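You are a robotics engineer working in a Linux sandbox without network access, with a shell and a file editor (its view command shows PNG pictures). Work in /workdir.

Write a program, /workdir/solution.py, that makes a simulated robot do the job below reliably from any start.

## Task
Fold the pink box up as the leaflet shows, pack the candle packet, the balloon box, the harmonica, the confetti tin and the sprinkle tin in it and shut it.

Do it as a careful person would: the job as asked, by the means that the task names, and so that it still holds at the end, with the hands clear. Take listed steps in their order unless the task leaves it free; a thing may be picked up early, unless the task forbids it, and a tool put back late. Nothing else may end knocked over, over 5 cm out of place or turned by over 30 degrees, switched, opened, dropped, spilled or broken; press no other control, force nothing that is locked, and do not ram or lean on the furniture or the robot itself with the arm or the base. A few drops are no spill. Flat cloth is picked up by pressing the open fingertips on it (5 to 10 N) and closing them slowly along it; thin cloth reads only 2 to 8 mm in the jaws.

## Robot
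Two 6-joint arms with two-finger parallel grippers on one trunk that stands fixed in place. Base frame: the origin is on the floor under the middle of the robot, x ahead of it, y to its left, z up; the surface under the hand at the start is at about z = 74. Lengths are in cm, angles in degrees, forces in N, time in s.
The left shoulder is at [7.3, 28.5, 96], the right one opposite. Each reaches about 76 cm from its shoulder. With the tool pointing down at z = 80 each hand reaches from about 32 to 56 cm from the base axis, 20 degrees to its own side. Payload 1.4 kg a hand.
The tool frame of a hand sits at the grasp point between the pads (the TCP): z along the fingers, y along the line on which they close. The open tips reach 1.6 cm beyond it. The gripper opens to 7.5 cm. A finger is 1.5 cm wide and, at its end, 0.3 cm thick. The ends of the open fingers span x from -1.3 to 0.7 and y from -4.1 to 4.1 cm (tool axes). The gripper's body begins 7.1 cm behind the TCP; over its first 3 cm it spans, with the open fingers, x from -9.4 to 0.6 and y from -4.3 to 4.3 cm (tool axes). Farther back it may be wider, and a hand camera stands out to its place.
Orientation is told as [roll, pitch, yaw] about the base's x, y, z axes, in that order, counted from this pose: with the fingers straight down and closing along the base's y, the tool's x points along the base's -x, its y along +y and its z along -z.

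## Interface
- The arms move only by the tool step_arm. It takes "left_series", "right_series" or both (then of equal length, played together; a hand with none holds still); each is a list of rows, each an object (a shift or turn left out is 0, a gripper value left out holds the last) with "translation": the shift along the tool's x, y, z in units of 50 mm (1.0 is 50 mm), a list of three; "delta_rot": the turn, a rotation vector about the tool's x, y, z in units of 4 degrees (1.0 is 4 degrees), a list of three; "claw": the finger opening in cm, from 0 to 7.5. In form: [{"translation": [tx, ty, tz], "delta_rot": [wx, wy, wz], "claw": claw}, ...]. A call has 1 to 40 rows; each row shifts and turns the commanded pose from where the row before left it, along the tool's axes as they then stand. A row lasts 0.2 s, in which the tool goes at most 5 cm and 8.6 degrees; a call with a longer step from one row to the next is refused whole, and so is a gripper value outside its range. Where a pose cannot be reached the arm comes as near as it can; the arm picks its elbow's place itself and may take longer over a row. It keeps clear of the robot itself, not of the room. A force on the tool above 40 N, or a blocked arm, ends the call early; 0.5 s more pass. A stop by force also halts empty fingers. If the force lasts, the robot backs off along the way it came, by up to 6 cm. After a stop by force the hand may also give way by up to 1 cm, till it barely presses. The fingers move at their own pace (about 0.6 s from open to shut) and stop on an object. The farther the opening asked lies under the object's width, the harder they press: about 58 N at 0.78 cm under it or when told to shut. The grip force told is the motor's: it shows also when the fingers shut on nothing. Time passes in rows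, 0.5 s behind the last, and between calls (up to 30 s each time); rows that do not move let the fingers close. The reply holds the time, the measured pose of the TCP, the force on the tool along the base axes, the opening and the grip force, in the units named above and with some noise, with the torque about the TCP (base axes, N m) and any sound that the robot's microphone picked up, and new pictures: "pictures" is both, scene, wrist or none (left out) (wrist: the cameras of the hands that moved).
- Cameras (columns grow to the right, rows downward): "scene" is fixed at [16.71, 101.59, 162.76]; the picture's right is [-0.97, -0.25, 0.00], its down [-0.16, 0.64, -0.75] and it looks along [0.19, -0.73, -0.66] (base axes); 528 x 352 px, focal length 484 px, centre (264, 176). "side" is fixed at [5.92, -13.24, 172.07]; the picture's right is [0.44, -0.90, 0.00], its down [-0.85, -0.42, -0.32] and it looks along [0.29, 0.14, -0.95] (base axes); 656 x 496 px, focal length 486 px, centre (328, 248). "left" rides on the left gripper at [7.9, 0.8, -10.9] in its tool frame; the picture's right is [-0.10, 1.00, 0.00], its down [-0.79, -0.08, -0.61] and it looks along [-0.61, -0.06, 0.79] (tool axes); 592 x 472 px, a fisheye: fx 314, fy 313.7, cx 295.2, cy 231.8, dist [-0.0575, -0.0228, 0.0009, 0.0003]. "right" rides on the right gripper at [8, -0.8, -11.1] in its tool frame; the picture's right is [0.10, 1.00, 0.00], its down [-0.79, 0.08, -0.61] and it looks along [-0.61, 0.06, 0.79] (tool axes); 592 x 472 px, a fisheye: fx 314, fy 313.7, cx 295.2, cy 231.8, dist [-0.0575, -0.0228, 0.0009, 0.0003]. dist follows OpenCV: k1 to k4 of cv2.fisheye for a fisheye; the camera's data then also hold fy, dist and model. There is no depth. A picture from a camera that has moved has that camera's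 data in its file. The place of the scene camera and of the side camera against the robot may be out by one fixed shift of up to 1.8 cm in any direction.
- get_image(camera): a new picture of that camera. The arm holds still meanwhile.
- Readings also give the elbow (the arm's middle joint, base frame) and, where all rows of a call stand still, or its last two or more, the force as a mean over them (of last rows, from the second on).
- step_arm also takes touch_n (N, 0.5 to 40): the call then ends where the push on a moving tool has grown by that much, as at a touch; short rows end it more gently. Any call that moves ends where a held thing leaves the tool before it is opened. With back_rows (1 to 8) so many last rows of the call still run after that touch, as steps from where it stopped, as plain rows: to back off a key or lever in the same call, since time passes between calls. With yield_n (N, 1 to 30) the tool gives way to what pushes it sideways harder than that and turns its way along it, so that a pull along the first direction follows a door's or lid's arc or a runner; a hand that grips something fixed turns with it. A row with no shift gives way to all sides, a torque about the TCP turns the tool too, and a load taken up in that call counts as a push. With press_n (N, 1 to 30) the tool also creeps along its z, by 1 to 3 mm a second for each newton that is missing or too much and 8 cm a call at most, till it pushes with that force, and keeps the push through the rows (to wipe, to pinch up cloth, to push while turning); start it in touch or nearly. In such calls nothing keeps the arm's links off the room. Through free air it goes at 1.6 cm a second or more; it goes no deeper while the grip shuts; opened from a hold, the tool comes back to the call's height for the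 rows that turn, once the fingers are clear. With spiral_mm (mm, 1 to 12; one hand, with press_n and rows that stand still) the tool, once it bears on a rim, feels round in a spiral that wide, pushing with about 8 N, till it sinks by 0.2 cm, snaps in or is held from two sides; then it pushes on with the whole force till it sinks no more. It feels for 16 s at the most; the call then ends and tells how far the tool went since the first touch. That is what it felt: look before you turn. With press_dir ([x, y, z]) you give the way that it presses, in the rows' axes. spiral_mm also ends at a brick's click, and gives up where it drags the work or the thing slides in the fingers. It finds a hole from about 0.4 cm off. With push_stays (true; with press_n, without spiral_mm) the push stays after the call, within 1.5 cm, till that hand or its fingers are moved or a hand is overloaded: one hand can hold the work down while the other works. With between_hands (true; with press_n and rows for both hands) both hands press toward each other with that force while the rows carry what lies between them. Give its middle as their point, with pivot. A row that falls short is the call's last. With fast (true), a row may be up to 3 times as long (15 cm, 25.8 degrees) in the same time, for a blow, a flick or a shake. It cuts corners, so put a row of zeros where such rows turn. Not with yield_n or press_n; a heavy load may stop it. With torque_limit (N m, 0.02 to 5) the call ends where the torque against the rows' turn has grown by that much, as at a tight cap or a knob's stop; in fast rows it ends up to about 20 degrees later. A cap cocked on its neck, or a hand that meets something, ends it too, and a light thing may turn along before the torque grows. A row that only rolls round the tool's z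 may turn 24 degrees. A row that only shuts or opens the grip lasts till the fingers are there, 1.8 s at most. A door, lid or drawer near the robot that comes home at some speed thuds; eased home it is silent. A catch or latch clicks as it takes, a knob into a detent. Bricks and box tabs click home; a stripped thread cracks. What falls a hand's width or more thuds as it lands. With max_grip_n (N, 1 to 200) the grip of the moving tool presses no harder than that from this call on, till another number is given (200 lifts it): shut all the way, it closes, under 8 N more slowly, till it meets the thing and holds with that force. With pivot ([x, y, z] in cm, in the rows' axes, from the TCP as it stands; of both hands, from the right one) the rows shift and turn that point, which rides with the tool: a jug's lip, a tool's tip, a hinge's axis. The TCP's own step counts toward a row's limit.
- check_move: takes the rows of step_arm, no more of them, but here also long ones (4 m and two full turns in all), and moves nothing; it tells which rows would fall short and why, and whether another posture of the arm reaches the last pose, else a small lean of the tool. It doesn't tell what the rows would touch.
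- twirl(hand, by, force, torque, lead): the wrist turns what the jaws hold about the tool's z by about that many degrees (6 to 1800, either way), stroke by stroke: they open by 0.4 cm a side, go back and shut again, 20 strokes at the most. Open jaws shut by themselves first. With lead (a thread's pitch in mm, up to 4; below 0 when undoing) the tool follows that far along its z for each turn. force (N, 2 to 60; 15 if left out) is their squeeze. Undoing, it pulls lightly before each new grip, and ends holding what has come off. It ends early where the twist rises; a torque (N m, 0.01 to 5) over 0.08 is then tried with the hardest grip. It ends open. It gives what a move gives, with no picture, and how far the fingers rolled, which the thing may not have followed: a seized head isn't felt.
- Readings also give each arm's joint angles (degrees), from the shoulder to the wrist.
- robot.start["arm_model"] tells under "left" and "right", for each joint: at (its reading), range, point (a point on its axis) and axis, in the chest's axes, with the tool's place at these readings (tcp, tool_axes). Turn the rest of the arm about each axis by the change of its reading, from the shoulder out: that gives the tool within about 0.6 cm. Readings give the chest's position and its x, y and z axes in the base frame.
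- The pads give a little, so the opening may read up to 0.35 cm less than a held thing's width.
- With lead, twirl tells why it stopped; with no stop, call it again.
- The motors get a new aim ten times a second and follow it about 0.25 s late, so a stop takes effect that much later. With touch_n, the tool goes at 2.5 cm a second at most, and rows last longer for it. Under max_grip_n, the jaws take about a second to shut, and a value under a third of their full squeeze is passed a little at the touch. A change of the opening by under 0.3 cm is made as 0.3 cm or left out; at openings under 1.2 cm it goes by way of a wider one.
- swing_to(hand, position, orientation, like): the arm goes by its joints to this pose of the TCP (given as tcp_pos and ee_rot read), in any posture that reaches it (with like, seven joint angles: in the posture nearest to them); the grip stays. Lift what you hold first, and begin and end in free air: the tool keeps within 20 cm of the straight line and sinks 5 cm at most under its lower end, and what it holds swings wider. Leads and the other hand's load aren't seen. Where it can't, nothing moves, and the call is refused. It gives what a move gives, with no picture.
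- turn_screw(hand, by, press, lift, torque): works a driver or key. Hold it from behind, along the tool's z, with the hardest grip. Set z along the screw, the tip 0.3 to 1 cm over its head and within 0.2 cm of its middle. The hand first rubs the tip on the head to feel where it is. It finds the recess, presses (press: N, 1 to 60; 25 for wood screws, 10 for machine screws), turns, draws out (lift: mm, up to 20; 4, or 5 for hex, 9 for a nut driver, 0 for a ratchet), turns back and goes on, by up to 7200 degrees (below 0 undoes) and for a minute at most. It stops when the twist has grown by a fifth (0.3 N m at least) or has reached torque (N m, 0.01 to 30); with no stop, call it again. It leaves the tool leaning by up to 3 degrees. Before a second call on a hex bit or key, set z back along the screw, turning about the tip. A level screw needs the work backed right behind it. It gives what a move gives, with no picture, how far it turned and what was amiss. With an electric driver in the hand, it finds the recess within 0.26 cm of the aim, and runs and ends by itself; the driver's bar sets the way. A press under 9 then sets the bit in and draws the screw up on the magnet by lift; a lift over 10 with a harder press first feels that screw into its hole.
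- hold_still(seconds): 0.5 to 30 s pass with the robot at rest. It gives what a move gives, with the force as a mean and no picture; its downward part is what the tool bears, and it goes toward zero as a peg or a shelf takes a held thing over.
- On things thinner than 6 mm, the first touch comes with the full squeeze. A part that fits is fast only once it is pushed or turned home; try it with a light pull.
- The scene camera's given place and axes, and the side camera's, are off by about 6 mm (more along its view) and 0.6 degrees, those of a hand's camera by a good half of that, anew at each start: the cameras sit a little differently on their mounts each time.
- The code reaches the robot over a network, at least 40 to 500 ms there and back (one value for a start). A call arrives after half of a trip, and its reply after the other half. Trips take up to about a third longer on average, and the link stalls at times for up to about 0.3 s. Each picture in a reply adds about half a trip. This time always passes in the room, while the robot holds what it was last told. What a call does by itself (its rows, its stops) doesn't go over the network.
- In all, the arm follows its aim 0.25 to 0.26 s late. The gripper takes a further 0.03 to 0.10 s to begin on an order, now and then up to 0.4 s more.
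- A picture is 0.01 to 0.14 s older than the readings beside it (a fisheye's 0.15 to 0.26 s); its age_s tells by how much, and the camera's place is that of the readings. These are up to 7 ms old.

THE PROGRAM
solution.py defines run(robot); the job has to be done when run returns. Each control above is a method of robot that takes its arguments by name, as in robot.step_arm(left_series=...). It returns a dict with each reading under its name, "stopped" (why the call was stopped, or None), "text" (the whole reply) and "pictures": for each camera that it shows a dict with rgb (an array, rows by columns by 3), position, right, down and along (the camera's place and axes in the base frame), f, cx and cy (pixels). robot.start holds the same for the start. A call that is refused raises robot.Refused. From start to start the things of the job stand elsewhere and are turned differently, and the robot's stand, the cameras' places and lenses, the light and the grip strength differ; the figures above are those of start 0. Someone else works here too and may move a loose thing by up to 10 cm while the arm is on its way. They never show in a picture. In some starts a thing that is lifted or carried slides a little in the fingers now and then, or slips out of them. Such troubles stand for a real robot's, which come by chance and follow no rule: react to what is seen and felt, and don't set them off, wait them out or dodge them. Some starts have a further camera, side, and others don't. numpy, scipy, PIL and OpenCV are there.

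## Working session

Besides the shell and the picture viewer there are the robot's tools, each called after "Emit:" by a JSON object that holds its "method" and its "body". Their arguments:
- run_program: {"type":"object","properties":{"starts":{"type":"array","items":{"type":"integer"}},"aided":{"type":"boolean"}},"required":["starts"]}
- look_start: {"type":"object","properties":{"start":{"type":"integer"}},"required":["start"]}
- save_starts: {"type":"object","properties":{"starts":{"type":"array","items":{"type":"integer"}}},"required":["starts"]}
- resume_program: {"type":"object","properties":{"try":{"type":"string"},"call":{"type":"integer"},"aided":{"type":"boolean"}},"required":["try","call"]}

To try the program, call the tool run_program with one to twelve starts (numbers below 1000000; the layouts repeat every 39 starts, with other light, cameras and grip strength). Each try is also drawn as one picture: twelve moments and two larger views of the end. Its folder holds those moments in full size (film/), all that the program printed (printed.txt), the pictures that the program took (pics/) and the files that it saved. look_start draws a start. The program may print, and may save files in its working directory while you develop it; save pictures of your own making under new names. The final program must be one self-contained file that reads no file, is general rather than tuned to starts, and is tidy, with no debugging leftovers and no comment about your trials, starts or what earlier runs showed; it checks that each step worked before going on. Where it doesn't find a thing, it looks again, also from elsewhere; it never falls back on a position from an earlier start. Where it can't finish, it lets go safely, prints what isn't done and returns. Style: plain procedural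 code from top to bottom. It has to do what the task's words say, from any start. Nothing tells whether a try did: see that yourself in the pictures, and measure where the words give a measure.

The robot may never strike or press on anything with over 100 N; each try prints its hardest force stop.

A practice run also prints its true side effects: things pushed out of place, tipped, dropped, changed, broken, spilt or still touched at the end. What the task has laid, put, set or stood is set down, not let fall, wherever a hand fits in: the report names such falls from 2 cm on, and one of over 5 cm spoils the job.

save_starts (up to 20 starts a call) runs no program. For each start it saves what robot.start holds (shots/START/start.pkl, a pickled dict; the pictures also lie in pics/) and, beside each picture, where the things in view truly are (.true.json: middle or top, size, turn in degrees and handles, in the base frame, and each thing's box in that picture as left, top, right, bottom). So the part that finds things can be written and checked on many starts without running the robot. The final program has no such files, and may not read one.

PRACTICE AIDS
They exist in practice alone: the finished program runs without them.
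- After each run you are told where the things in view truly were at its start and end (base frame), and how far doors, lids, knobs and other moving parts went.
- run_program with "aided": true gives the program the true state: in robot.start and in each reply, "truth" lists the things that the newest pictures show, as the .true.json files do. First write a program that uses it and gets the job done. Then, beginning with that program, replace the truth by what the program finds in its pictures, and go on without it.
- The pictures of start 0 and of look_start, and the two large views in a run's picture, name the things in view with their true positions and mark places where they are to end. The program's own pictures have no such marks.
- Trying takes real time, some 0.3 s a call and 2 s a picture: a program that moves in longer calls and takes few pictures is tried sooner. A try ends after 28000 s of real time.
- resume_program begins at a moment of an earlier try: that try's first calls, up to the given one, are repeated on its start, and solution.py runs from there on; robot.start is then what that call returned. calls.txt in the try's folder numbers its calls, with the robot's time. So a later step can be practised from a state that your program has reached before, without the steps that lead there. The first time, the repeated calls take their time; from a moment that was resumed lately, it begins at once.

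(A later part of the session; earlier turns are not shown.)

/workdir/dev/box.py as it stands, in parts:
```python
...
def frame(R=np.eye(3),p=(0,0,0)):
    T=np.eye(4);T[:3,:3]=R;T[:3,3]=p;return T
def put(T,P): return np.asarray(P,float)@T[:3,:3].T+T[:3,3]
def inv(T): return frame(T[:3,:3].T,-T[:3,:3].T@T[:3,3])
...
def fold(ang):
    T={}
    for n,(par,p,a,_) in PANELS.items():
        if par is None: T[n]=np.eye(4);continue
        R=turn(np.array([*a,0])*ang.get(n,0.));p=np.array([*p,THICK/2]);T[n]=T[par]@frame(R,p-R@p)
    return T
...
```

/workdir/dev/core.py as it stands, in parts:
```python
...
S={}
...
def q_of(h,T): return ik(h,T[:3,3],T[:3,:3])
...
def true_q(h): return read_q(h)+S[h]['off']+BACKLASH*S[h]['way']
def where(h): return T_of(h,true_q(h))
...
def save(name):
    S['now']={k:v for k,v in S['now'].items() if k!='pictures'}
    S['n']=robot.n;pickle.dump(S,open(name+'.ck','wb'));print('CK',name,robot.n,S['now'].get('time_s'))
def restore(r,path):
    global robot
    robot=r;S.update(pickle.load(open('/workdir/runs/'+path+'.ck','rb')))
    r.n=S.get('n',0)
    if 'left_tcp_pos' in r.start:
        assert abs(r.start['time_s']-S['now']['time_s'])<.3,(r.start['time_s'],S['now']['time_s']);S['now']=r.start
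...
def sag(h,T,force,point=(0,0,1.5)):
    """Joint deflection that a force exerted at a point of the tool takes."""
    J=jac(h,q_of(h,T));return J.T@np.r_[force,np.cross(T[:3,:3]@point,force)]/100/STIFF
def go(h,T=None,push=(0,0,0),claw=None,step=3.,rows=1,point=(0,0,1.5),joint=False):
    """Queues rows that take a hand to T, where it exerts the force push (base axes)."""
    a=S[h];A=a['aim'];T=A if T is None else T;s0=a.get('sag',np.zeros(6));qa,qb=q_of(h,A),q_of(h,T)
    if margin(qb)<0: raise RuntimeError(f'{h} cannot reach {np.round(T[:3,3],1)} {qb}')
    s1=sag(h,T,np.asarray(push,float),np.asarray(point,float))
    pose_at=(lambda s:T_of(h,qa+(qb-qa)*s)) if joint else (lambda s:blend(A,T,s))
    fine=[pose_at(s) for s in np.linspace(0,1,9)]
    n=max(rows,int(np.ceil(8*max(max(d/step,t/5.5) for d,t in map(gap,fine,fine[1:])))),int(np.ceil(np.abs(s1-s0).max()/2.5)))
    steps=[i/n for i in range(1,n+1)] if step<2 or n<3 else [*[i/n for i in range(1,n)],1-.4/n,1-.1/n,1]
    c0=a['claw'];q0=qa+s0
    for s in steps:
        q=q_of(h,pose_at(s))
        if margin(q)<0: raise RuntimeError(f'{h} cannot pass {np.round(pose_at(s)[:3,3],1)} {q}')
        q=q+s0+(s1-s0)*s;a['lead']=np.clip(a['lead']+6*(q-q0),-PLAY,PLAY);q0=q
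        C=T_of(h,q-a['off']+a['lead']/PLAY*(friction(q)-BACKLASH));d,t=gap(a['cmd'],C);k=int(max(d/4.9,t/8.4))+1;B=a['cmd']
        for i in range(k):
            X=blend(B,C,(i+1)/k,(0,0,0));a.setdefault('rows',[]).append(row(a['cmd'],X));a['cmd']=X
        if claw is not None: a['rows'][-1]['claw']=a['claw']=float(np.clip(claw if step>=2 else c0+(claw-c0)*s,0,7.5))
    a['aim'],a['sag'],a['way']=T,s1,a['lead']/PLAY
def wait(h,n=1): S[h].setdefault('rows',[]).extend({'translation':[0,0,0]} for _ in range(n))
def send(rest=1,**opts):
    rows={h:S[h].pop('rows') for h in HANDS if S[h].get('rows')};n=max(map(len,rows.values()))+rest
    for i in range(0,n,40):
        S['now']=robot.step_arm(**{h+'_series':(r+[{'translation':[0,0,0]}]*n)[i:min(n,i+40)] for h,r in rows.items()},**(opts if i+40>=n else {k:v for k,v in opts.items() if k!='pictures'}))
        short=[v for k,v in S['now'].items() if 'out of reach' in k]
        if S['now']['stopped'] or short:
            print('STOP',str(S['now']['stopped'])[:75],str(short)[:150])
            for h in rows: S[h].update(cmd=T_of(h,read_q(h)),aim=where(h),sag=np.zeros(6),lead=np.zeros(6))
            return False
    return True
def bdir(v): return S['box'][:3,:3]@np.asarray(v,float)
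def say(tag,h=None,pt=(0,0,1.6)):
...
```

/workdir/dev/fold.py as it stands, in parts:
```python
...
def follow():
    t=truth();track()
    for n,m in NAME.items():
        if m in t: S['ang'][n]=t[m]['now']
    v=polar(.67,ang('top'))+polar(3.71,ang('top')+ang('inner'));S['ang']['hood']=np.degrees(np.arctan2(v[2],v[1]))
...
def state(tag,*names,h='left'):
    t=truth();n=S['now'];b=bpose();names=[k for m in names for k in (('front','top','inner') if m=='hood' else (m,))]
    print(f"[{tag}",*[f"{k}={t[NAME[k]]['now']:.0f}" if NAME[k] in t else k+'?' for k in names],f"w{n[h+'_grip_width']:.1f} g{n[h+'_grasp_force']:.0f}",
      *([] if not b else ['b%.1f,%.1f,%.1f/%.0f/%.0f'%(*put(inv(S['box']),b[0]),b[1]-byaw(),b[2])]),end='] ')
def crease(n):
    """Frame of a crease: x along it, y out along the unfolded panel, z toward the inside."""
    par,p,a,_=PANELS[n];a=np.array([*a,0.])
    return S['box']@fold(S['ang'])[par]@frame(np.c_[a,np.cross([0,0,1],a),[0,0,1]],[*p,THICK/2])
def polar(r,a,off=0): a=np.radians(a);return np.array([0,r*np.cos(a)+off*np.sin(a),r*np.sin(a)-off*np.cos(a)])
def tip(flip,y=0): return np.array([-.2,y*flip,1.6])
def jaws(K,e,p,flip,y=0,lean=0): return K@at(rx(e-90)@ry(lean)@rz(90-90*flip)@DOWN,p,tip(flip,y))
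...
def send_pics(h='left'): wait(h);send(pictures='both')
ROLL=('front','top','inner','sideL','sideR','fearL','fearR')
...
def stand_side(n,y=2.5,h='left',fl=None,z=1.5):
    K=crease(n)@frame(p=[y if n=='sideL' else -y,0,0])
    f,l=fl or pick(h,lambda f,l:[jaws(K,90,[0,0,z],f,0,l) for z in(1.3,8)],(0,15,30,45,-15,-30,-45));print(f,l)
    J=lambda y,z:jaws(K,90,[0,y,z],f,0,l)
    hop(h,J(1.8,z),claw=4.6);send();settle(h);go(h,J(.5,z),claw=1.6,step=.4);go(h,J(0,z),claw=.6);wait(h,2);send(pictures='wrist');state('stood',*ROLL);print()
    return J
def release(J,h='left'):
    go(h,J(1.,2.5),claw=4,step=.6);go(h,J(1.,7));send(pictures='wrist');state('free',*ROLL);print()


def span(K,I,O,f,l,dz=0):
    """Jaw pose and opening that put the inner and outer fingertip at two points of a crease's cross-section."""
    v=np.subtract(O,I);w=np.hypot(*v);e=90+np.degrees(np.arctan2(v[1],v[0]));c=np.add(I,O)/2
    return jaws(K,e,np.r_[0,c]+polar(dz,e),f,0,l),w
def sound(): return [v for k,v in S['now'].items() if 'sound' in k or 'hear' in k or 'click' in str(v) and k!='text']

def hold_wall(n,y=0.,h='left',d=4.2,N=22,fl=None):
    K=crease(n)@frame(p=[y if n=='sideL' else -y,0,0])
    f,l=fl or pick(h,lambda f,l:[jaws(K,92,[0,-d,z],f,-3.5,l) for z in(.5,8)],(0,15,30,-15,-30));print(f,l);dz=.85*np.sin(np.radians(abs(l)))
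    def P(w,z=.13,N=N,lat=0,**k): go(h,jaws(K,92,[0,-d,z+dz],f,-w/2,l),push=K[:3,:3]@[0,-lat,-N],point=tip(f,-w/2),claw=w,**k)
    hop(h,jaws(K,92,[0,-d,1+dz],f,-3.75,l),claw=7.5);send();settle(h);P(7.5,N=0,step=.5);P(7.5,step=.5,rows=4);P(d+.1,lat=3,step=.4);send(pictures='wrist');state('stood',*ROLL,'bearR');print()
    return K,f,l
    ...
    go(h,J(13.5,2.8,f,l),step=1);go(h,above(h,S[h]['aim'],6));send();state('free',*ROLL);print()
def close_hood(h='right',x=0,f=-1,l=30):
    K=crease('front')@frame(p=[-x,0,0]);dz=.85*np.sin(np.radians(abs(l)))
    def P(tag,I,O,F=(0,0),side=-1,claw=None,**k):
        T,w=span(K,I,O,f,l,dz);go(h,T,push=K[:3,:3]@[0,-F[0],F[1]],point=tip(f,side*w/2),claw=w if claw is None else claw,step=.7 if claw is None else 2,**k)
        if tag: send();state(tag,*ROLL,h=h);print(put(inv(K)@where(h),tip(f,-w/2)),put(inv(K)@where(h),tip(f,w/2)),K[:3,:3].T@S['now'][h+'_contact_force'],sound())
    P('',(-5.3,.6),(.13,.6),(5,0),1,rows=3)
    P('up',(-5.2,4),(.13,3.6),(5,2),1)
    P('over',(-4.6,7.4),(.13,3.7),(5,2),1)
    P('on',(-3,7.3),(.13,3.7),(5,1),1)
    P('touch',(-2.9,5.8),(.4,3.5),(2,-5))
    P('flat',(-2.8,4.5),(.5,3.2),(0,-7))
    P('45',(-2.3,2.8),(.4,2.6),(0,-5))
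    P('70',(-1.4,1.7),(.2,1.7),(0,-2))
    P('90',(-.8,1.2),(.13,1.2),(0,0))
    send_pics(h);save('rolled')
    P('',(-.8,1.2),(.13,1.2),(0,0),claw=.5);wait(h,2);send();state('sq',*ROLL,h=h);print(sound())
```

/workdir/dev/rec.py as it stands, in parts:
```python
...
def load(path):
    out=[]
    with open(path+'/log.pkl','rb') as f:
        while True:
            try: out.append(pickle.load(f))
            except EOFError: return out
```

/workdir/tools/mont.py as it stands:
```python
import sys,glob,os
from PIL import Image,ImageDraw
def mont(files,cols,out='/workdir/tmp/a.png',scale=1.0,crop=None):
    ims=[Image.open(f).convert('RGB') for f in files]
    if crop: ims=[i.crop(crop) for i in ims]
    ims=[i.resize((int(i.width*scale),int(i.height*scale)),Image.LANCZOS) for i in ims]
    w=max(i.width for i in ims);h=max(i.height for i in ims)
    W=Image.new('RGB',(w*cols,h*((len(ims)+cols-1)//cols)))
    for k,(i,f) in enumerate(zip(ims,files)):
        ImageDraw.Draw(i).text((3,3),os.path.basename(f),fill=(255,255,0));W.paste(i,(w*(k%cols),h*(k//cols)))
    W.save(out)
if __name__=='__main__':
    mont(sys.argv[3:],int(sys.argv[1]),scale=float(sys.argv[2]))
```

```bash
cd /workdir && ls runs/052_start35/pics runs/052_start35/film; cat runs/052_start35/calls.txt | tail -n 24 | cut -c1-150; python tools/mont.py 3 0.7 $(ls runs/052_start35/pics/*.png | head -n 3) $(ls runs/052_start35/film/*.png | sed -n '4,6p')
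```

```text
runs/052_start35/film:
00_568s.png
01_568s.png
02_599s.png
03_599s.png
04_602s.png
05_602s.png
06_635s.png
07_635s.png
08_656s.png
09_656s.png
10_658s.png
11_658s.png

runs/052_start35/pics:
262_left.json
262_left.png
262_scene.json
262_scene.png
265_left.json
265_left.png
266_left.json
266_left.png
274_left.json
274_left.png
283_right.json
283_right.png
283_scene.json
283_scene.png
200 597.2 s step_arm
201 599.5 s step_arm
202 602.5 s step_arm
203 607.9 s step_arm
204 616.5 s step_arm
205 618.0 s step_arm
206 624.1 s step_arm
207 626.0 s step_arm
208 634.8 s step_arm
209 637.2 s step_arm
210 638.2 s step_arm
211 639.2 s step_arm
212 640.3 s step_arm
213 643.3 s step_arm
214 645.0 s step_arm
215 647.2 s step_arm
216 648.5 s step_arm
217 650.1 s step_arm
218 651.5 s step_arm
219 653.1 s step_arm
220 654.3 s step_arm
221 655.4 s step_arm
222 656.4 s step_arm
223 658.3 s step_arm
```

View /workdir/tmp/a.png

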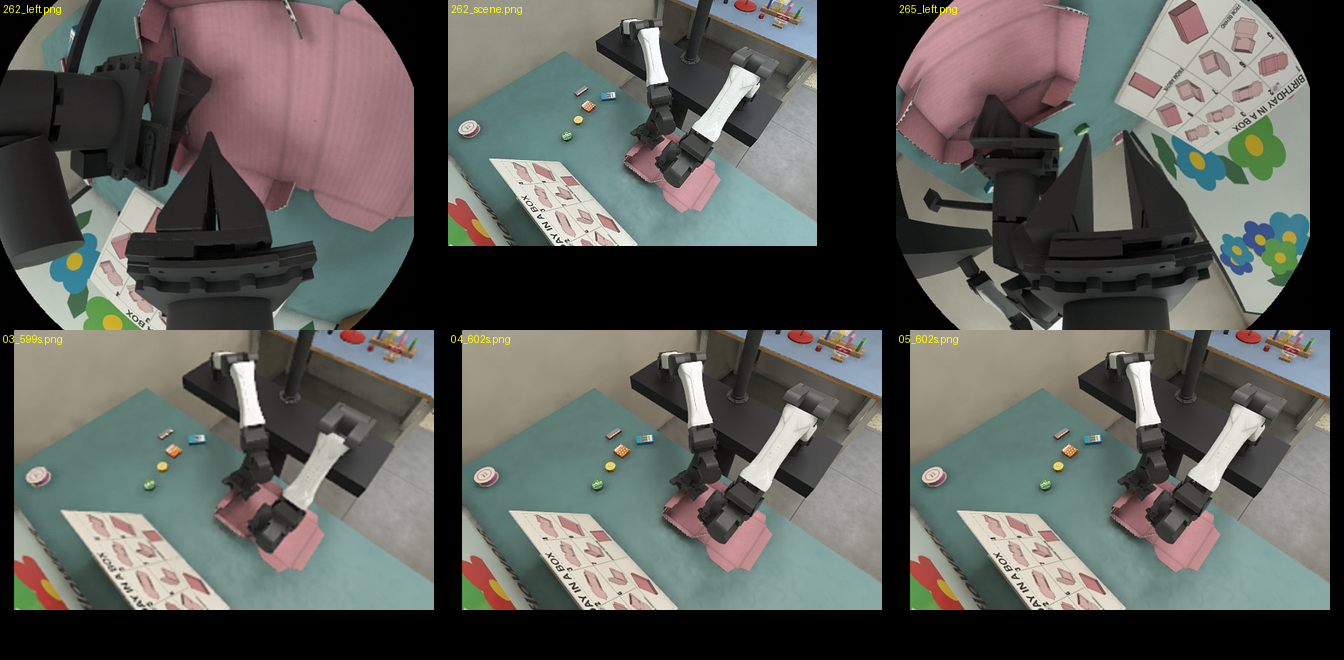

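```bash
cd /workdir
python - <<'E'
s=open('dev/fold.py').read()
s=s.replace("go(h,J(.5,z),claw=1.6,step=.4);go(h,J(0,z),claw=.6);wait(h,2)","go(h,J(-1.9,z),claw=3.6,step=.4,push=K[:3,:3]@[0,-2,0]);wait(h,2)")
s=s.replace("go(h,J(1.,2.5),claw=4,step=.6)","go(h,J(.6,2.5),claw=4,step=.6)")
open('dev/fold.py','w').write(s)
s=open('dev/core.py').read()
s=s.replace("            return False\n    return True\ndef bdir","            if STRICT: raise RuntimeError('stopped')\n            return False\n    return True\nSTRICT=True\ndef bdir")
open('dev/core.py','w').write(s)
E
cat > solution.py <<'E'
import sys; sys.path.insert(0,'/workdir/dev')
from fold import *; from rec import Rec
import core
np.set_printoptions(precision=2,suppress=True,linewidth=160,legacy='1.25')
def run(robot):
    robot=Rec(robot);restore(robot,'050_start35/held');follow()
    release(stand_side('sideL',3.5,fl=(1,45),z=2.))
    hold_wall('sideR',2.5,fl=(-1,-30));save('stood')
    close_hood()
E
python tools/dry.py 2>&1| grep -E '!!|Error|line' | cut -c1-200
```

```text
  !! call 4 {'arms': (-0.7, 3, 16)}
  !! call 6 {'table right': (-1.7, 0, 14)}
```

Emit:
{"method": "resume_program", "body": {"try": "050_start35", "call": 202, "aided": true}}

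```text
start 35: the program ran to its end; ended at 644 s after 21 calls; force stops 0; side effects: bd box is still touched; bd box inner is still touched; bd box right side is still touched; picture: runs/053_start35/film.png
truly, at the start (base frame, cm): pink box middle [40.7, 4.7, 74.1], turned 14.0 degrees; candle packet middle [32.0, -19.2, 74.8], turned -130.0 degrees; pink box inside top [40.6, 4.9, 74.3], turned 14.0 degrees; balloon box middle [42.7, -21.8, 74.9], turned 4.0 degrees; harmonica middle [38.5, -31.6, 74.8], turned -1.0 degrees; confetti tin middle [59.4, -16.5, 74.8], turned 159.0 degrees; sprinkle tin middle [50.8, -19.1, 74.9], turned -72.0 degrees; pink box left side middle [29.4, 1.9, 74.1], turned to 0.0 degrees (shut 90.0, open 0.0); pink box left back ear middle [27.4, 10.2, 74.1], turned to 0.0 degrees (shut 90.0, open 0.0); pink box left front ear middle [31.6, -6.6, 74.1], turned to 0.0 degrees (shut 90.0, open 0.0); pink box back wall middle [38.6, 13.1, 74.1], turned to -0.0 degrees (shut 90.0, open 0.0); pink box front wall middle [42.8, -3.7, 74.1], turned to -0.0 degrees (shut 90.0, open 0.0); pink box left lid wing middle [26.2, 18.6, 74.1], turned to 0.0 degrees (shut 90.0, open 0.0); pink box wall top middle [43.3, -5.9, 74.1], turned to -0.0 degrees (shut 90.0, open 0.0); pink box inner wall middle [43.9, -8.1, 74.1], turned to 0.0 degrees (shut 90.0, open 0.0); pink box lid middle [36.6, 20.9, 74.1], turned to -0.0 degrees (shut 90.0, open 0.0)
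truly, at the end (base frame, cm): pink box middle [40.6, 16.3, 74.1], turned 0.0 degrees; candle packet middle [32.0, -19.2, 74.8], turned -130.0 degrees; pink box inside top [40.6, 16.5, 74.3], turned 0.0 degrees; balloon box middle [42.7, -21.8, 74.9], turned 4.0 degrees; harmonica middle [38.5, -31.6, 74.8], turned -1.0 degrees; confetti tin middle [59.4, -16.5, 74.8], turned 159.0 degrees; sprinkle tin middle [50.8, -19.1, 74.9], turned -72.0 degrees; pink box inner wall middle [40.6, 10.0, 79.0], turned to 68.6 degrees (shut 90.0, open 0.0); pink box right side middle [50.4, 16.3, 76.1], turned to 87.2 degrees (shut 90.0, open 0.0); pink box wall top middle [40.6, 8.1, 78.1], turned to 27.6 degrees (shut 90.0, open 0.0); pink box right back ear middle [48.6, 24.0, 76.2], turned to 52.1 degrees (shut 90.0, open 0.0); pink box front wall middle [40.6, 8.9, 76.0], turned to 66.2 degrees (shut 90.0, open 0.0); pink box left front ear middle [32.4, 9.8, 76.9], turned to 85.3 degrees (shut 90.0, open 0.0); pink box right front ear middle [47.9, 9.8, 76.2], turned to 86.7 degrees (shut 90.0, open 0.0); pink box back wall middle [40.6, 24.9, 74.2], turned to 0.0 degrees (shut 90.0, open 0.0); pink box left side middle [30.2, 16.3, 76.0], turned to 67.7 degrees (shut 90.0, open 0.0)
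truly, parts that move: pink box left side turns from 90 (shut) to 0 (open) degrees: 0 at the start, 0 to 92.3 on the way, 67.7 at the end; pink box left back ear turns from 90 (shut) to 0 (open) degrees: 0 at the start, 0 to 71.2 on the way, 63.6 at the end; pink box left front ear turns from 90 (shut) to 0 (open) degrees: 0 at the start, 0 to 97.4 on the way, 85.3 at the end; pink box back wall turns from 90 (shut) to 0 (open) degrees: -0 at the start, -0 to -0 on the way, 0 at the end; pink box front wall turns from 90 (shut) to 0 (open) degrees: -0 at the start, -0 to 86.1 on the way, 66.2 at the end; pink box left lid wing turns from 90 (shut) to 0 (open) degrees: 0 at the start, 0 to 0 on the way, 0 at the end; pink box wall top turns from 90 (shut) to 0 (open) degrees: -0 at the start, -0 to 27.6 on the way, 27.6 at the end; pink box inner wall turns from 90 (shut) to 0 (open) degrees: 0 at the start, 0 to 68.6 on the way, 68.6 at the end
1 45
[stood front=84 top=17 inner=42 sideL=92 sideR=54 fearL=89 fearR=96 w3.7 g2 b0.3,0.4,0.1/1/0] 
[free front=84 top=17 inner=42 sideL=66 sideR=54 fearL=87 fearR=96 w4.0 g0 b0.3,0.4,0.1/1/0] 
-1 -30
[stood front=84 top=17 inner=42 sideL=65 sideR=87 fearL=87 fearR=89 bearR=52 w4.3 g0 b0.3,0.4,0.1/1/0] 
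CK stood 213 627.4
[up front=86 top=17 inner=42 sideL=62 sideR=87 fearL=93 fearR=89 w5.4 g2 b0.1,0.8,0.1/-1/0] [ 0.62 -5.94  3.62] [ 0.57 -0.62  3.13] [-0.96  1.52 -3.5 ] []
[over front=85 top=17 inner=42 sideL=61 sideR=87 fearL=92 fearR=89 w6.1 g1 b0.1,0.9,0.1/-1/0] [ 0.54 -5.01  7.72] [ 0.44 -0.33  3.97] [-0.37  1.41 -2.7 ] []
[on front=79 top=20 inner=46 sideL=60 sideR=87 fearL=88 fearR=88 w4.8 g0 b0.0,0.9,0.1/-1/0] [ 0.1 -4.2  9.9] [-0.15 -1.34  6.09] [-0.76  1.72  1.  ] []
[touch front=80 top=25 inner=59 sideL=64 sideR=87 fearL=97 fearR=88 w4.2 g0 b0.0,0.9,0.1/-1/0] [-0.07 -4.86  8.01] [-0.27 -1.78  5.43] [ 0.3  -0.01  7.5 ] []
[flat front=65 top=26 inner=68 sideL=67 sideR=87 fearL=80 fearR=86 w3.7 g0 b0.0,0.9,0.1/-1/0] [-0.15 -3.79  6.63] [-0.25 -0.55  5.19] [ 1.85  2.15 11.6 ] []
[45 front=64 top=26 inner=68 sideL=67 sideR=87 fearL=80 fearR=86 w2.9 g0 b0.0,0.9,0.1/-1/0] [-0.21 -3.35  5.6 ] [-0.25 -0.66  5.32] [ 3.01  0.43 10.3 ] []
[70 front=70 top=26 inner=68 sideL=67 sideR=87 fearL=90 fearR=87 w1.6 g4 b0.0,0.9,0.1/-1/0] [-0.34 -2.73  5.37] [-0.36 -1.13  5.3 ] [ 3.99  3.5  10.7 ] []
[90 front=67 top=27 inner=68 sideL=67 sideR=87 fearL=86 fearR=87 w1.1 g13 b0.0,0.9,0.1/-1/0] [-0.27 -2.47  5.47] [-0.29 -1.54  5.43] [ 4.19 -0.5   9.6 ] []
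CK rolled 222 642.3
[sq front=66 top=28 inner=68 sideL=68 sideR=87 fearL=85 fearR=87 w0.8 g20 b0.0,0.9,0.1/-1/0] []
```

```bash
cd /workdir
python - <<'E'
s=open('dev/core.py').read()
s=s.replace("    s1=sag(h,T,np.asarray(push,float),np.asarray(point,float))\n","    s1=s0+more if push is None else sag(h,T,np.asarray(push,float),np.asarray(point,float))\n")
s=s.replace("point=(0,0,1.5),joint=False):","point=(0,0,1.5),joint=False,more=0):")
s+='''
def miss(h): return put(S[h]['aim'],[0,0,1.5])-put(where(h),[0,0,1.5])
def trim(h,tol=.2,tries=2,most=np.array([5,5,4,16,12,5])):
    """Leans on each joint by what it lacks, so that the hand gets to its aim against a steady load."""
    a=S[h]
    for _ in range(tries):
        if np.linalg.norm(miss(h))<tol: return
        s0=a.get('sag',np.zeros(6));go(h,push=None,more=np.clip(s0+.8*(q_of(h,a['aim'])-true_q(h)),-most,most)-s0,step=1);send()
'''
open('dev/core.py','w').write(s)
s=open('dev/fold.py').read()
s=s[:s.index("def close_hood")]+'''
def close_hood(h='right',x=0,f=-1,l=30):
    K=crease('front')@frame(p=[-x,0,0]);dz=.85*np.sin(np.radians(abs(l)))
    def P(tag,I,O,F=None,side=-1,claw=None,**k):
        T,w=span(K,I,O,f,l,dz);go(h,T,push=None if F is None else K[:3,:3]@[0,-F[0],F[1]],point=tip(f,side*w/2),claw=w if claw is None else claw,step=.7 if claw is None else 2,**k)
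        if tag:
            send();m=K[:3,:3].T@miss(h);trim(h);state(tag,*ROLL,h=h);print(m[1:],put(inv(K)@where(h),tip(f,-w/2))[1:],put(inv(K)@where(h),tip(f,w/2))[1:],(K[:3,:3].T@S['now'][h+'_contact_force']).round(0),sound())
    P('',(-5.3,.6),(.13,.6),(3,0),1,rows=3)
    P('up',(-5.2,4),(.13,3.3))
    P('over',(-4.6,7.3),(.13,3.5))
    P('on',(-3,7.2),(.13,3.5))
    P('touch',(-2.9,5.8),(.4,3.4))
    P('flat',(-2.8,4.5),(.5,3.2))
    P('20',(-2.6,3.6),(.4,3.))
    P('45',(-2.3,2.8),(.4,2.6))
    P('70',(-1.4,1.7),(.2,1.7))
    P('90',(-.8,1.2),(.13,1.2),(0,0))
    send_pics(h);save('rolled')
    P('',(-.8,1.2),(.13,1.2),(0,0),claw=.5);wait(h,2);send();state('sq',*ROLL,h=h);print(sound())
'''
open('dev/fold.py','w').write(s)
E
cat > solution.py <<'E'
import sys; sys.path.insert(0,'/workdir/dev')
from fold import *; from rec import Rec
import core
np.set_printoptions(precision=2,suppress=True,linewidth=160,legacy='1.25')
def run(robot):
    robot=Rec(robot);restore(robot,'053_start35/stood')
    close_hood()
E
python tools/dry.py 2>&1| grep -E '!!|Error|line' | cut -c1-200
```

```text
  !! call 1 {'table right': (-0.8, 0, 13)}
```

Emit:
{"method": "resume_program", "body": {"try": "053_start35", "call": 213, "aided": true}}

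```text
start 35: the program crashed; ended at 665 s after 29 calls; force stops 0; side effects: bd box is still touched; bd box inner is still touched; bd box right side is still touched; picture: runs/054_start35/film.png
truly, at the start (base frame, cm): pink box middle [40.7, 4.7, 74.1], turned 14.0 degrees; candle packet middle [32.0, -19.2, 74.8], turned -130.0 degrees; pink box inside top [40.6, 4.9, 74.3], turned 14.0 degrees; balloon box middle [42.7, -21.8, 74.9], turned 4.0 degrees; harmonica middle [38.5, -31.6, 74.8], turned -1.0 degrees; confetti tin middle [59.4, -16.5, 74.8], turned 159.0 degrees; sprinkle tin middle [50.8, -19.1, 74.9], turned -72.0 degrees; pink box left side middle [29.4, 1.9, 74.1], turned to 0.0 degrees (shut 90.0, open 0.0); pink box left back ear middle [27.4, 10.2, 74.1], turned to 0.0 degrees (shut 90.0, open 0.0); pink box left front ear middle [31.6, -6.6, 74.1], turned to 0.0 degrees (shut 90.0, open 0.0); pink box back wall middle [38.6, 13.1, 74.1], turned to -0.0 degrees (shut 90.0, open 0.0); pink box front wall middle [42.8, -3.7, 74.1], turned to -0.0 degrees (shut 90.0, open 0.0); pink box left lid wing middle [26.2, 18.6, 74.1], turned to 0.0 degrees (shut 90.0, open 0.0); pink box wall top middle [43.3, -5.9, 74.1], turned to -0.0 degrees (shut 90.0, open 0.0); pink box inner wall middle [43.9, -8.1, 74.1], turned to 0.0 degrees (shut 90.0, open 0.0); pink box lid middle [36.6, 20.9, 74.1], turned to -0.0 degrees (shut 90.0, open 0.0)
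truly, at the end (base frame, cm): pink box middle [40.6, 16.1, 74.2], turned 3.0 degrees; candle packet middle [32.0, -19.2, 74.8], turned -130.0 degrees; pink box inside top [40.6, 16.3, 74.4], turned 3.0 degrees; balloon box middle [42.7, -21.8, 74.9], turned 4.0 degrees; harmonica middle [38.5, -31.6, 74.8], turned -1.0 degrees; confetti tin middle [59.4, -16.5, 74.8], turned 159.0 degrees; sprinkle tin middle [50.8, -19.1, 74.9], turned -72.0 degrees; pink box inner wall middle [41.1, 6.0, 76.3], turned to 87.3 degrees (shut 90.0, open 0.0); pink box right side middle [50.7, 16.5, 76.2], turned to 77.9 degrees (shut 90.0, open 0.0); pink box front wall middle [41.0, 7.5, 74.2], turned to 2.9 degrees (shut 90.0, open 0.0); pink box wall top middle [41.1, 5.3, 74.5], turned to 32.8 degrees (shut 90.0, open 0.0); pink box right back ear middle [48.6, 24.1, 76.6], turned to 52.1 degrees (shut 90.0, open 0.0); pink box right front ear middle [49.0, 8.9, 76.5], turned to 59.3 degrees (shut 90.0, open 0.0); pink box left front ear middle [32.0, 8.2, 76.9], turned to 61.4 degrees (shut 90.0, open 0.0); pink box back wall middle [40.2, 24.7, 74.3], turned to -1.2 degrees (shut 90.0, open 0.0); pink box left side middle [29.9, 15.6, 75.9], turned to 55.8 degrees (shut 90.0, open 0.0)
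truly, parts that move: pink box left side turns from 90 (shut) to 0 (open) degrees: 0 at the start, 0 to 92.3 on the way, 55.8 at the end; pink box left back ear turns from 90 (shut) to 0 (open) degrees: 0 at the start, 0 to 71.2 on the way, 63.6 at the end; pink box left front ear turns from 90 (shut) to 0 (open) degrees: 0 at the start, 0 to 95.3 on the way, 61.4 at the end; pink box back wall turns from 90 (shut) to 0 (open) degrees: -0 at the start, -1.2 to 0.1 on the way, -1.2 at the end; pink box front wall turns from 90 (shut) to 0 (open) degrees: -0 at the start, -0 to 84 on the way, 2.9 at the end; pink box left lid wing turns from 90 (shut) to 0 (open) degrees: 0 at the start, 0 to 0 on the way, 0 at the end; pink box wall top turns from 90 (shut) to 0 (open) degrees: -0 at the start, -0 to 33 on the way, 32.8 at the end; pink box inner wall turns from 90 (shut) to 0 (open) degrees: 0 at the start, 0 to 87.8 on the way, 87.3 at the end
[up front=81 top=17 inner=42 sideL=62 sideR=87 fearL=88 fearR=88 w5.4 g1 b0.3,0.5,0.1/1/0] [0.22 1.08] [-5.09  4.26] [0.24 3.58] [-0.  0. -3.] []
[over front=77 top=17 inner=42 sideL=62 sideR=87 fearL=84 fearR=88 w6.1 g2 b0.3,0.5,0.1/1/0] [-0.22  0.21] [-4.08  7.5 ] [0.68 3.73] [ 1.  3. -2.] []
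[on front=69 top=24 inner=57 sideL=63 sideR=87 fearL=83 fearR=87 w4.8 g0 b0.3,0.5,0.1/1/0] [ 0.94 -2.26] [-3.29  9.51] [-0.34  5.67] [-2.  1.  4.] []
[touch front=64 top=27 inner=67 sideL=66 sideR=87 fearL=81 fearR=86 w3.9 g0 b0.2,0.5,0.1/1/0] [ 1.18 -1.92] [-3.48  7.78] [-0.28  5.24] [-1.  1.  7.] []
[flat front=59 top=28 inner=70 sideL=68 sideR=87 fearL=77 fearR=86 w3.6 g0 b0.2,0.5,0.1/1/0] [ 0.76 -1.7 ] [-3.34  6.41] [-0.08  5.02] [-0.  2. 13.] []
[20 front=57 top=28 inner=72 sideL=70 sideR=87 fearL=75 fearR=85 w3.0 g0 b0.2,0.5,0.1/1/0] [ 0.42 -1.62] [-2.93  5.46] [0.06 4.81] [ 2.  3. 20.] []
[45 front=55 top=28 inner=74 sideL=71 sideR=87 fearL=74 fearR=85 w2.7 g1 b0.2,0.5,0.1/1/0] [ 0.32 -1.79] [-2.54  4.92] [0.16 4.68] [-0.  2. 21.] []
[70 front=54 top=29 inner=75 sideL=72 sideR=87 fearL=75 fearR=85 w1.7 g2 b0.2,0.5,0.1/1/0] [ 0.23 -2.62] [-1.66  4.7 ] [-0.06  4.67] [ 3.  4. 25.] []
[90 front=51 top=31 inner=76 sideL=74 sideR=87 fearL=75 fearR=84 w1.3 g18 b0.2,0.5,0.1/1/0] [ 0.15 -3.43] [-1.04  4.66] [-0.11  4.66] [ 7.  7. 27.] []
CK rolled 241 663.1
STOP stopped in row 5 (right hand): the held thing left the tool; the commanded  []
Traceback (most recent call last):
  File "solution.py", line 7, in run
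    close_hood()
    ~~~~~~~~~~^^
  File "/workdir/dev/fold.py", line 217, in close_hood
    P('',(-.8,1.2),(.13,1.2),(0,0),claw=.5);wait(h,2);send();state('sq',*ROLL,h=h);print(sound())
                                                      ~~~~^^
  File "/workdir/dev/core.py", line 198, in send
    if STRICT: raise RuntimeError('stopped')
               ^^^^^^^^^^^^^^^^^^^^^^^^^^^^^
RuntimeError: stopped
```

```bash
cd /workdir && cat dev/rec.py && python - <<'E'
import pickle,numpy as np
np.set_printoptions(precision=2,suppress=True,linewidth=200)
L=pickle.load(open('runs/054_start35/log.pkl','rb'))
for e in L[:12]:
    r=e[-1];print(e[0],len(e[1].get('right_series',[])),r['right_tcp_pos'],r['right_ee_rot'],r['right_joint angles'],r['right_contact_force'],r['right_moment'],r['left_contact_force'],[k for k in r if 'reach' in k or 'meet' in k])
print(L[5][-1]['text'][-700:])
E
ls runs/054_start35/pics; python tools/mont.py 2 1 runs/054_start35/pics/*.png
```

```text
import pickle, time
class Rec:
    """Records all calls into log.pkl in the run folder."""
    def __init__(s, robot):
        s.r=robot; s.start=robot.start; s.Refused=robot.Refused; s.f=open('log.pkl','wb'); s.n=0
        s.note('start',None,robot.start)
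    def note(s,name,args,rep):
        pickle.dump((name,args,rep),s.f); s.f.flush()
    def __getattr__(s,name):
        fn=getattr(s.r,name)
        def call(**k):
            rep=fn(**k); s.n+=1; s.note(name,k,rep); return rep
        return call
def load(path):
    out=[]
    with open(path+'/log.pkl','rb') as f:
        while True:
            try: out.append(pickle.load(f))
            except EOFError: return out
275_left.json
275_left.png
304_right.json
304_right.png
304_scene.json
304_scene.pngTraceback (most recent call last):
  File "<stdin>", line 5, in <module>
AttributeError: 'str' object has no attribute 'get'
```

View /workdir/tmp/a.png

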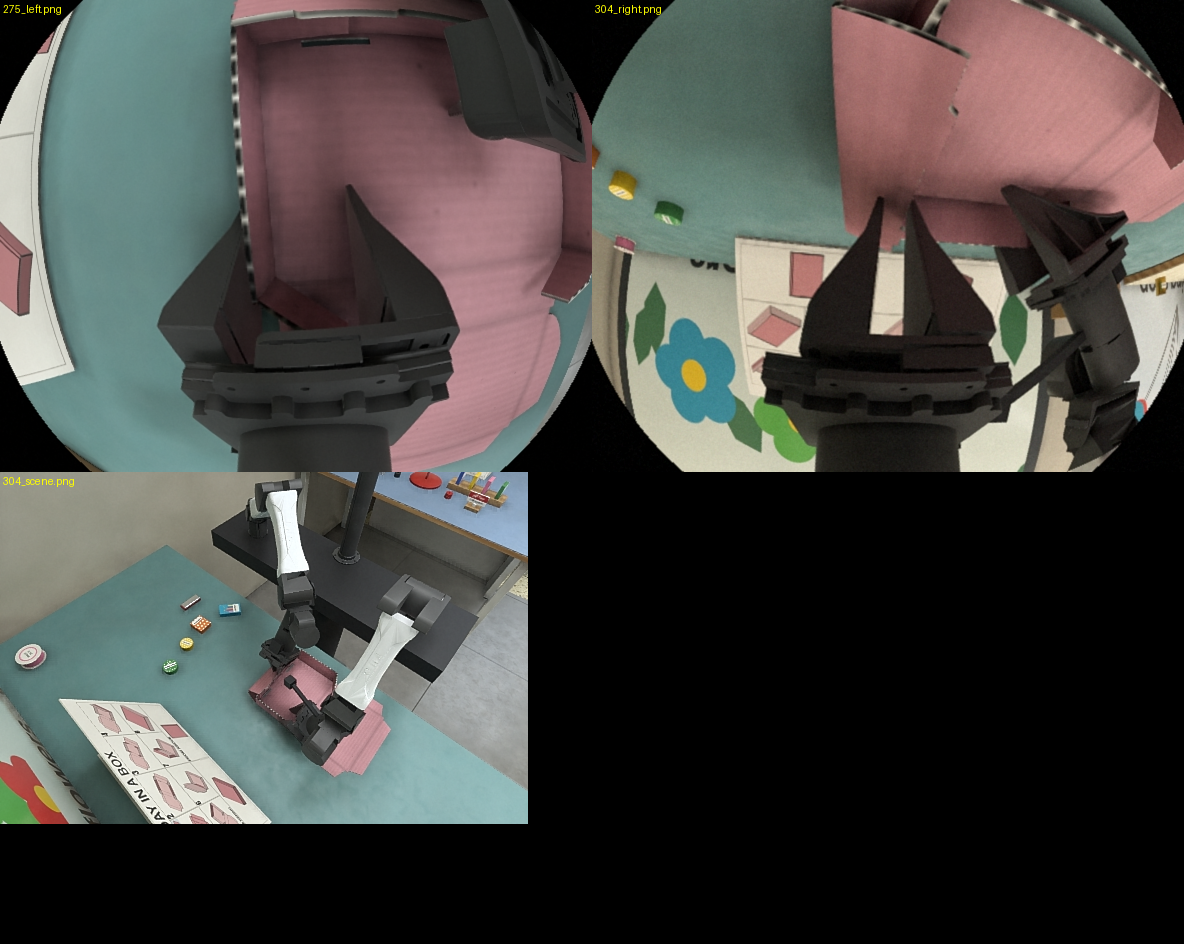

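```bash
cd /workdir && python - <<'E'
import sys;sys.path.insert(0,'dev')
import pickle,numpy as np,rec
np.set_printoptions(precision=2,suppress=True,linewidth=200)
L=rec.load('runs/054_start35')
for e in L[1:10]:
    r=e[-1];print(len(e[1].get('right_series',[])),r['right_tcp_pos'],r['right_ee_rot'],r['right_joint angles'],r['right_contact_force'],r['right_moment'],r['right_grip_width'],[t['now'] for t in r['truth'] if t['name'][9:] in('front wall','wall top','inner wall')])
print(np.array([[*r['translation'],*r.get('delta_rot',[0,0,0]),r.get('claw',-1)] for r in L[7][1]['right_series']]))
E
```

```text
13 [39.24, 12.18, 79.14] [10.7, -29.3, -1.0] [53.4, 50.9, 0.0, 77.3, 25.1, 106.4, 47.7] [1.8, 1.4, -1.9] [0.04, 0.01, -0.05] 5.44 [42.0, 16.9, 82.6]
2 [39.4, 11.92, 79.95] [10.4, -29.9, -0.8] [53.3, 49.8, 0.0, 77.6, 25.7, 106.9, 47.2] [0.7, 0.2, -3.1] [0.04, 0.01, -0.02] 5.44 [42.0, 17.0, 81.3]
2 [39.54, 11.88, 80.07] [10.3, -30.1, -0.9] [53.3, 49.7, 0.0, 77.6, 25.7, 107.2, 47.2] [0.2, -0.3, -2.6] [-0.01, 0.06, -0.06] 5.44 [42.0, 17.0, 81.2]
7 [39.56, 10.37, 81.7] [44.0, -25.0, -16.4] [45.3, 37.5, 0.0, 110.8, -17.5, 86.5, 53.1] [1.0, -0.1, -2.6] [-0.08, -0.01, -0.03] 6.08 [42.0, 17.1, 76.7]
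2 [39.58, 10.32, 81.7] [44.4, -24.6, -16.5] [45.0, 37.5, 0.0, 111.0, -17.9, 85.9, 53.3] [0.5, -1.0, -2.9] [-0.07, 0.05, -0.02] 6.08 [42.0, 17.1, 76.7]
2 [39.54, 10.42, 81.72] [44.5, -24.4, -16.5] [45.1, 37.6, 0.0, 111.0, -18.0, 85.8, 53.5] [-1.0, -3.2, -2.0] [-0.1, 0.0, -0.02] 6.11 [42.0, 17.1, 77.2]
3 [40.43, 10.28, 83.78] [60.6, -22.4, -22.1] [41.6, 38.3, 0.0, 118.9, -39.4, 77.4, 58.1] [-1.2, -1.7, 1.2] [-0.09, 0.01, 0.0] 4.83 [45.5, 20.3, 76.9]
3 [40.45, 10.28, 83.72] [60.4, -22.6, -22.2] [41.6, 38.3, 0.0, 119.0, -39.5, 77.7, 58.0] [0.3, -1.5, 2.4] [-0.04, -0.04, 0.0] 4.8 [51.9, 22.2, 71.7]
2 [40.38, 10.23, 83.48] [59.9, -22.6, -22.2] [41.8, 38.4, 0.0, 119.0, -39.2, 78.1, 58.0] [1.6, -1.0, 3.5] [-0.05, 0.02, 0.02] 4.8 [56.9, 23.8, 69.3]
[[-0.   -0.32 -0.1  -0.87  0.01  0.69  5.46]
 [-0.02 -0.1  -0.11 -1.16 -0.04  0.58  4.85]
 [ 0.    0.    0.    0.    0.    0.   -1.  ]]
```

```bash
cd /workdir
python - <<'E'
s=open('dev/fold.py').read()
s=s[:s.index("def close_hood")]+'''
def close_hood(h='right',x=0,f=-1,l=30):
    K=crease('front')@frame(p=[-x,0,0]);dz=.85*np.sin(np.radians(abs(l)))
    def P(tag,e,y,z,w,side,F=None,fix=True,**k):
        go(h,jaws(K,e,np.r_[0,y,z]+polar(dz,e),f,side*w/2,l),push=None if F is None else K[:3,:3]@[0,-F[0],F[1]],point=tip(f,side*w/2),claw=w,step=.6,**k)
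        if tag:
            send();m=K[:3,:3].T@miss(h)
            if fix: trim(h,.3,1)
            state(tag,*ROLL,h=h);print(m[1:],put(inv(K)@where(h),tip(f,side*w/2))[1:],(K[:3,:3].T@S['now'][h+'_contact_force']).round(0),sound())
    P('',90,.13,.6,5.4,1,(3,0),rows=3)
    P('up',88,0,3.4,5.4,1,(3,1),False)
    P('ridge',88,-.5,4.9,5.4,1,(3,-1),False)
    P('on',88,-2.2,5.4,5.4,1,(3,-4),False)
    P('press',86,-2.5,3.9,5.4,1,(1,-7))
    P('',84,-2.5,3.9,2,1);P('shut',88,-2.5,3.9,.1,1,rows=4)
    P('',105,-2.6,4.1,.1,-1);P('wide',110,-2.6,4.1,4.2,-1,rows=5,fix=False)
    P('down',84,-2.5,3.6,4.2,-1)
    P('45',86,-2.2,2.8,2.6,-1)
    P('70',90,-1.4,1.7,1.6,-1,(0,-2),False)
    P('90',90,-.8,1.2,.93,-1,(0,0),False)
    send_pics(h);save('rolled')
    P('sq',90,-.6,1.2,.5,-1,(0,0),False,rows=3)
'''
open('dev/fold.py','w').write(s)
E
python tools/dry.py 2>&1| grep -E '!!|Error|line' | cut -c1-200
```

```text
  !! call 1 {'table right': (-1.1, 0, 13)}
  File "/workdir/tools/dry.py", line 36, in <module>
  File "/workdir/solution.py", line 7, in run
  File "/workdir/dev/fold.py", line 215, in close_hood
  File "/workdir/dev/fold.py", line 204, in P
  File "/workdir/dev/core.py", line 173, in go
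    if margin(qb)<0: raise RuntimeError(f'{h} cannot reach {np.round(T[:3,3],1)} {qb}')
RuntimeError: right cannot reach [39.7 11.7 79.9] None
```

```bash
cd /workdir && sed -i 's/    close_hood()/    close_hood(l=42)/' solution.py && python tools/dry.py 2>&1| grep -E '!!|Error|line' | cut -c1-200
```

```text
  !! call 1 {'table right': (-1.4, 0, 13)}
```

Emit:
{"method": "resume_program", "body": {"try": "053_start35", "call": 213, "aided": true}}

```text
start 35: the program crashed; ended at 651 s after 14 calls; force stops 0; side effects: bd box is still touched; bd box front is still touched; bd box roll is still touched; bd box right side is still touched; picture: runs/055_start35/film.png
truly, at the start (base frame, cm): pink box middle [40.7, 4.7, 74.1], turned 14.0 degrees; candle packet middle [32.0, -19.2, 74.8], turned -130.0 degrees; pink box inside top [40.6, 4.9, 74.3], turned 14.0 degrees; balloon box middle [42.7, -21.8, 74.9], turned 4.0 degrees; harmonica middle [38.5, -31.6, 74.8], turned -1.0 degrees; confetti tin middle [59.4, -16.5, 74.8], turned 159.0 degrees; sprinkle tin middle [50.8, -19.1, 74.9], turned -72.0 degrees; pink box left side middle [29.4, 1.9, 74.1], turned to 0.0 degrees (shut 90.0, open 0.0); pink box left back ear middle [27.4, 10.2, 74.1], turned to 0.0 degrees (shut 90.0, open 0.0); pink box left front ear middle [31.6, -6.6, 74.1], turned to 0.0 degrees (shut 90.0, open 0.0); pink box back wall middle [38.6, 13.1, 74.1], turned to -0.0 degrees (shut 90.0, open 0.0); pink box front wall middle [42.8, -3.7, 74.1], turned to -0.0 degrees (shut 90.0, open 0.0); pink box left lid wing middle [26.2, 18.6, 74.1], turned to 0.0 degrees (shut 90.0, open 0.0); pink box wall top middle [43.3, -5.9, 74.1], turned to -0.0 degrees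 (shut 90.0, open 0.0); pink box inner wall middle [43.9, -8.1, 74.1], turned to 0.0 degrees (shut 90.0, open 0.0); pink box lid middle [36.6, 20.9, 74.1], turned to -0.0 degrees (shut 90.0, open 0.0)
truly, at the end (base frame, cm): pink box middle [39.9, 16.4, 74.2], turned 2.0 degrees; candle packet middle [32.0, -19.2, 74.8], turned -130.0 degrees; pink box inside top [39.9, 16.6, 74.3], turned 2.0 degrees; balloon box middle [42.7, -21.8, 74.9], turned 4.0 degrees; harmonica middle [38.5, -31.6, 74.8], turned -1.0 degrees; confetti tin middle [59.4, -16.5, 74.8], turned 159.0 degrees; sprinkle tin middle [50.8, -19.1, 74.9], turned -72.0 degrees; pink box wall top middle [40.1, 8.2, 78.1], turned to 12.4 degrees (shut 90.0, open 0.0); pink box inner wall middle [40.1, 8.5, 80.3], turned to 19.9 degrees (shut 90.0, open 0.0); pink box front wall middle [40.1, 9.0, 76.0], turned to 67.4 degrees (shut 90.0, open 0.0); pink box right side middle [50.2, 16.7, 76.0], turned to 69.2 degrees (shut 90.0, open 0.0); pink box right back ear middle [48.4, 24.3, 76.6], turned to 52.1 degrees (shut 90.0, open 0.0); pink box right front ear middle [48.2, 9.9, 76.8], turned to 79.8 degrees (shut 90.0, open 0.0); pink box left front ear middle [31.1, 9.1, 77.1], turned to 74.1 degrees (shut 90.0, open 0.0); pink box back wall middle [39.6, 25.0, 74.1], turned to 0.0 degrees (shut 90.0, open 0.0); pink box left side middle [29.0, 16.1, 75.7], turned to 51.9 degrees (shut 90.0, open 0.0)
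truly, parts that move: pink box left side turns from 90 (shut) to 0 (open) degrees: 0 at the start, 0 to 65.3 on the way, 51.9 at the end; pink box left back ear turns from 90 (shut) to 0 (open) degrees: 0 at the start, 0 to 0 on the way, 0 at the end; pink box left front ear turns from 90 (shut) to 0 (open) degrees: 0 at the start, 0 to 103.1 on the way, 74.1 at the end; pink box back wall turns from 90 (shut) to 0 (open) degrees: -0 at the start, -0 to 0.1 on the way, 0 at the end; pink box front wall turns from 90 (shut) to 0 (open) degrees: -0 at the start, -0 to 90.7 on the way, 67.4 at the end; pink box left lid wing turns from 90 (shut) to 0 (open) degrees: 0 at the start, 0 to 0 on the way, 0 at the end; pink box wall top turns from 90 (shut) to 0 (open) degrees: -0 at the start, -0 to 18.8 on the way, 12.4 at the end; pink box inner wall turns from 90 (shut) to 0 (open) degrees: 0 at the start, 0 to 49.8 on the way, 19.9 at the end
[up front=84 top=18 inner=50 sideL=62 sideR=87 fearL=92 fearR=89 w5.4 g2 b0.3,0.5,0.1/1/0] [0.06 1.16] [-0.04  2.81] [-1. -0. -2.] []
[ridge front=84 top=18 inner=50 sideL=62 sideR=87 fearL=93 fearR=89 w5.4 g1 b0.3,0.5,0.1/-0/0] [-0.59  2.05] [0.11 3.45] [-1.  2. -2.] []
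[on front=91 top=18 inner=47 sideL=62 sideR=87 fearL=103 fearR=90 w5.5 g3 b0.2,0.6,0.1/-0/0] [-1.7   2.04] [-0.49  4.07] [0. 5. 2.] []
[press front=87 top=18 inner=47 sideL=60 sideR=87 fearL=97 fearR=89 w5.5 g2 b0.2,0.6,0.1/-0/0] [-2.63  3.01] [-0.19  1.9 ] [ 0.  4. -2.] []
[shut front=91 top=2 inner=2 sideL=58 sideR=87 fearL=91 fearR=90 w0.3 g22 b0.2,0.7,0.1/-0/0] [-1.89  1.52] [-0.63  3.03] [-1.  7.  2.] []
[wide front=80 top=15 inner=20 sideL=57 sideR=87 fearL=85 fearR=88 w4.2 g1 b0.1,0.7,0.1/-0/0] [1.19 0.87] [-4.02  3.86] [ 1.  1. -0.] []
[down front=66 top=15 inner=21 sideL=57 sideR=87 fearL=75 fearR=86 w4.2 g0 b0.1,0.7,0.1/-0/0] [1.24 0.39] [-3.01  3.85] [-0. -0. -1.] []
[45 front=74 top=15 inner=21 sideL=55 sideR=87 fearL=80 fearR=88 w2.7 g1 b0.1,0.7,0.1/-0/0] [-0.15 -0.19] [-2.01  3.56] [0. 3. 0.] []
[70 front=62 top=17 inner=35 sideL=55 sideR=87 fearL=71 fearR=86 w1.6 g2 b0.1,0.7,0.1/-0/0] [-1.4  -0.27] [-0.   2.5] [2. 4. 5.] []
[90 front=67 top=19 inner=20 sideL=54 sideR=87 fearL=74 fearR=87 w1.0 g14 b0.1,0.8,0.1/-0/0] [-1.02 -1.12] [0.22 2.87] [2. 1. 7.] []
STOP stopped in row 2 (right hand): the held thing left the tool; the commanded  []
Traceback (most recent call last):
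  File "solution.py", line 7, in run
    close_hood(l=42)
    ~~~~~~~~~~^^^^^^
  File "/workdir/dev/fold.py", line 220, in close_hood
    send_pics(h);save('rolled')
    ~~~~~~~~~^^^
  File "/workdir/dev/fold.py", line 84, in send_pics
    def send_pics(h='left'): wait(h);send(pictures='both')
                                     ~~~~^^^^^^^^^^^^^^^^^
  File "/workdir/dev/core.py", line 198, in send
    if STRICT: raise RuntimeError('stopped')
               ^^^^^^^^^^^^^^^^^^^^^^^^^^^^^
RuntimeError: stopped
```

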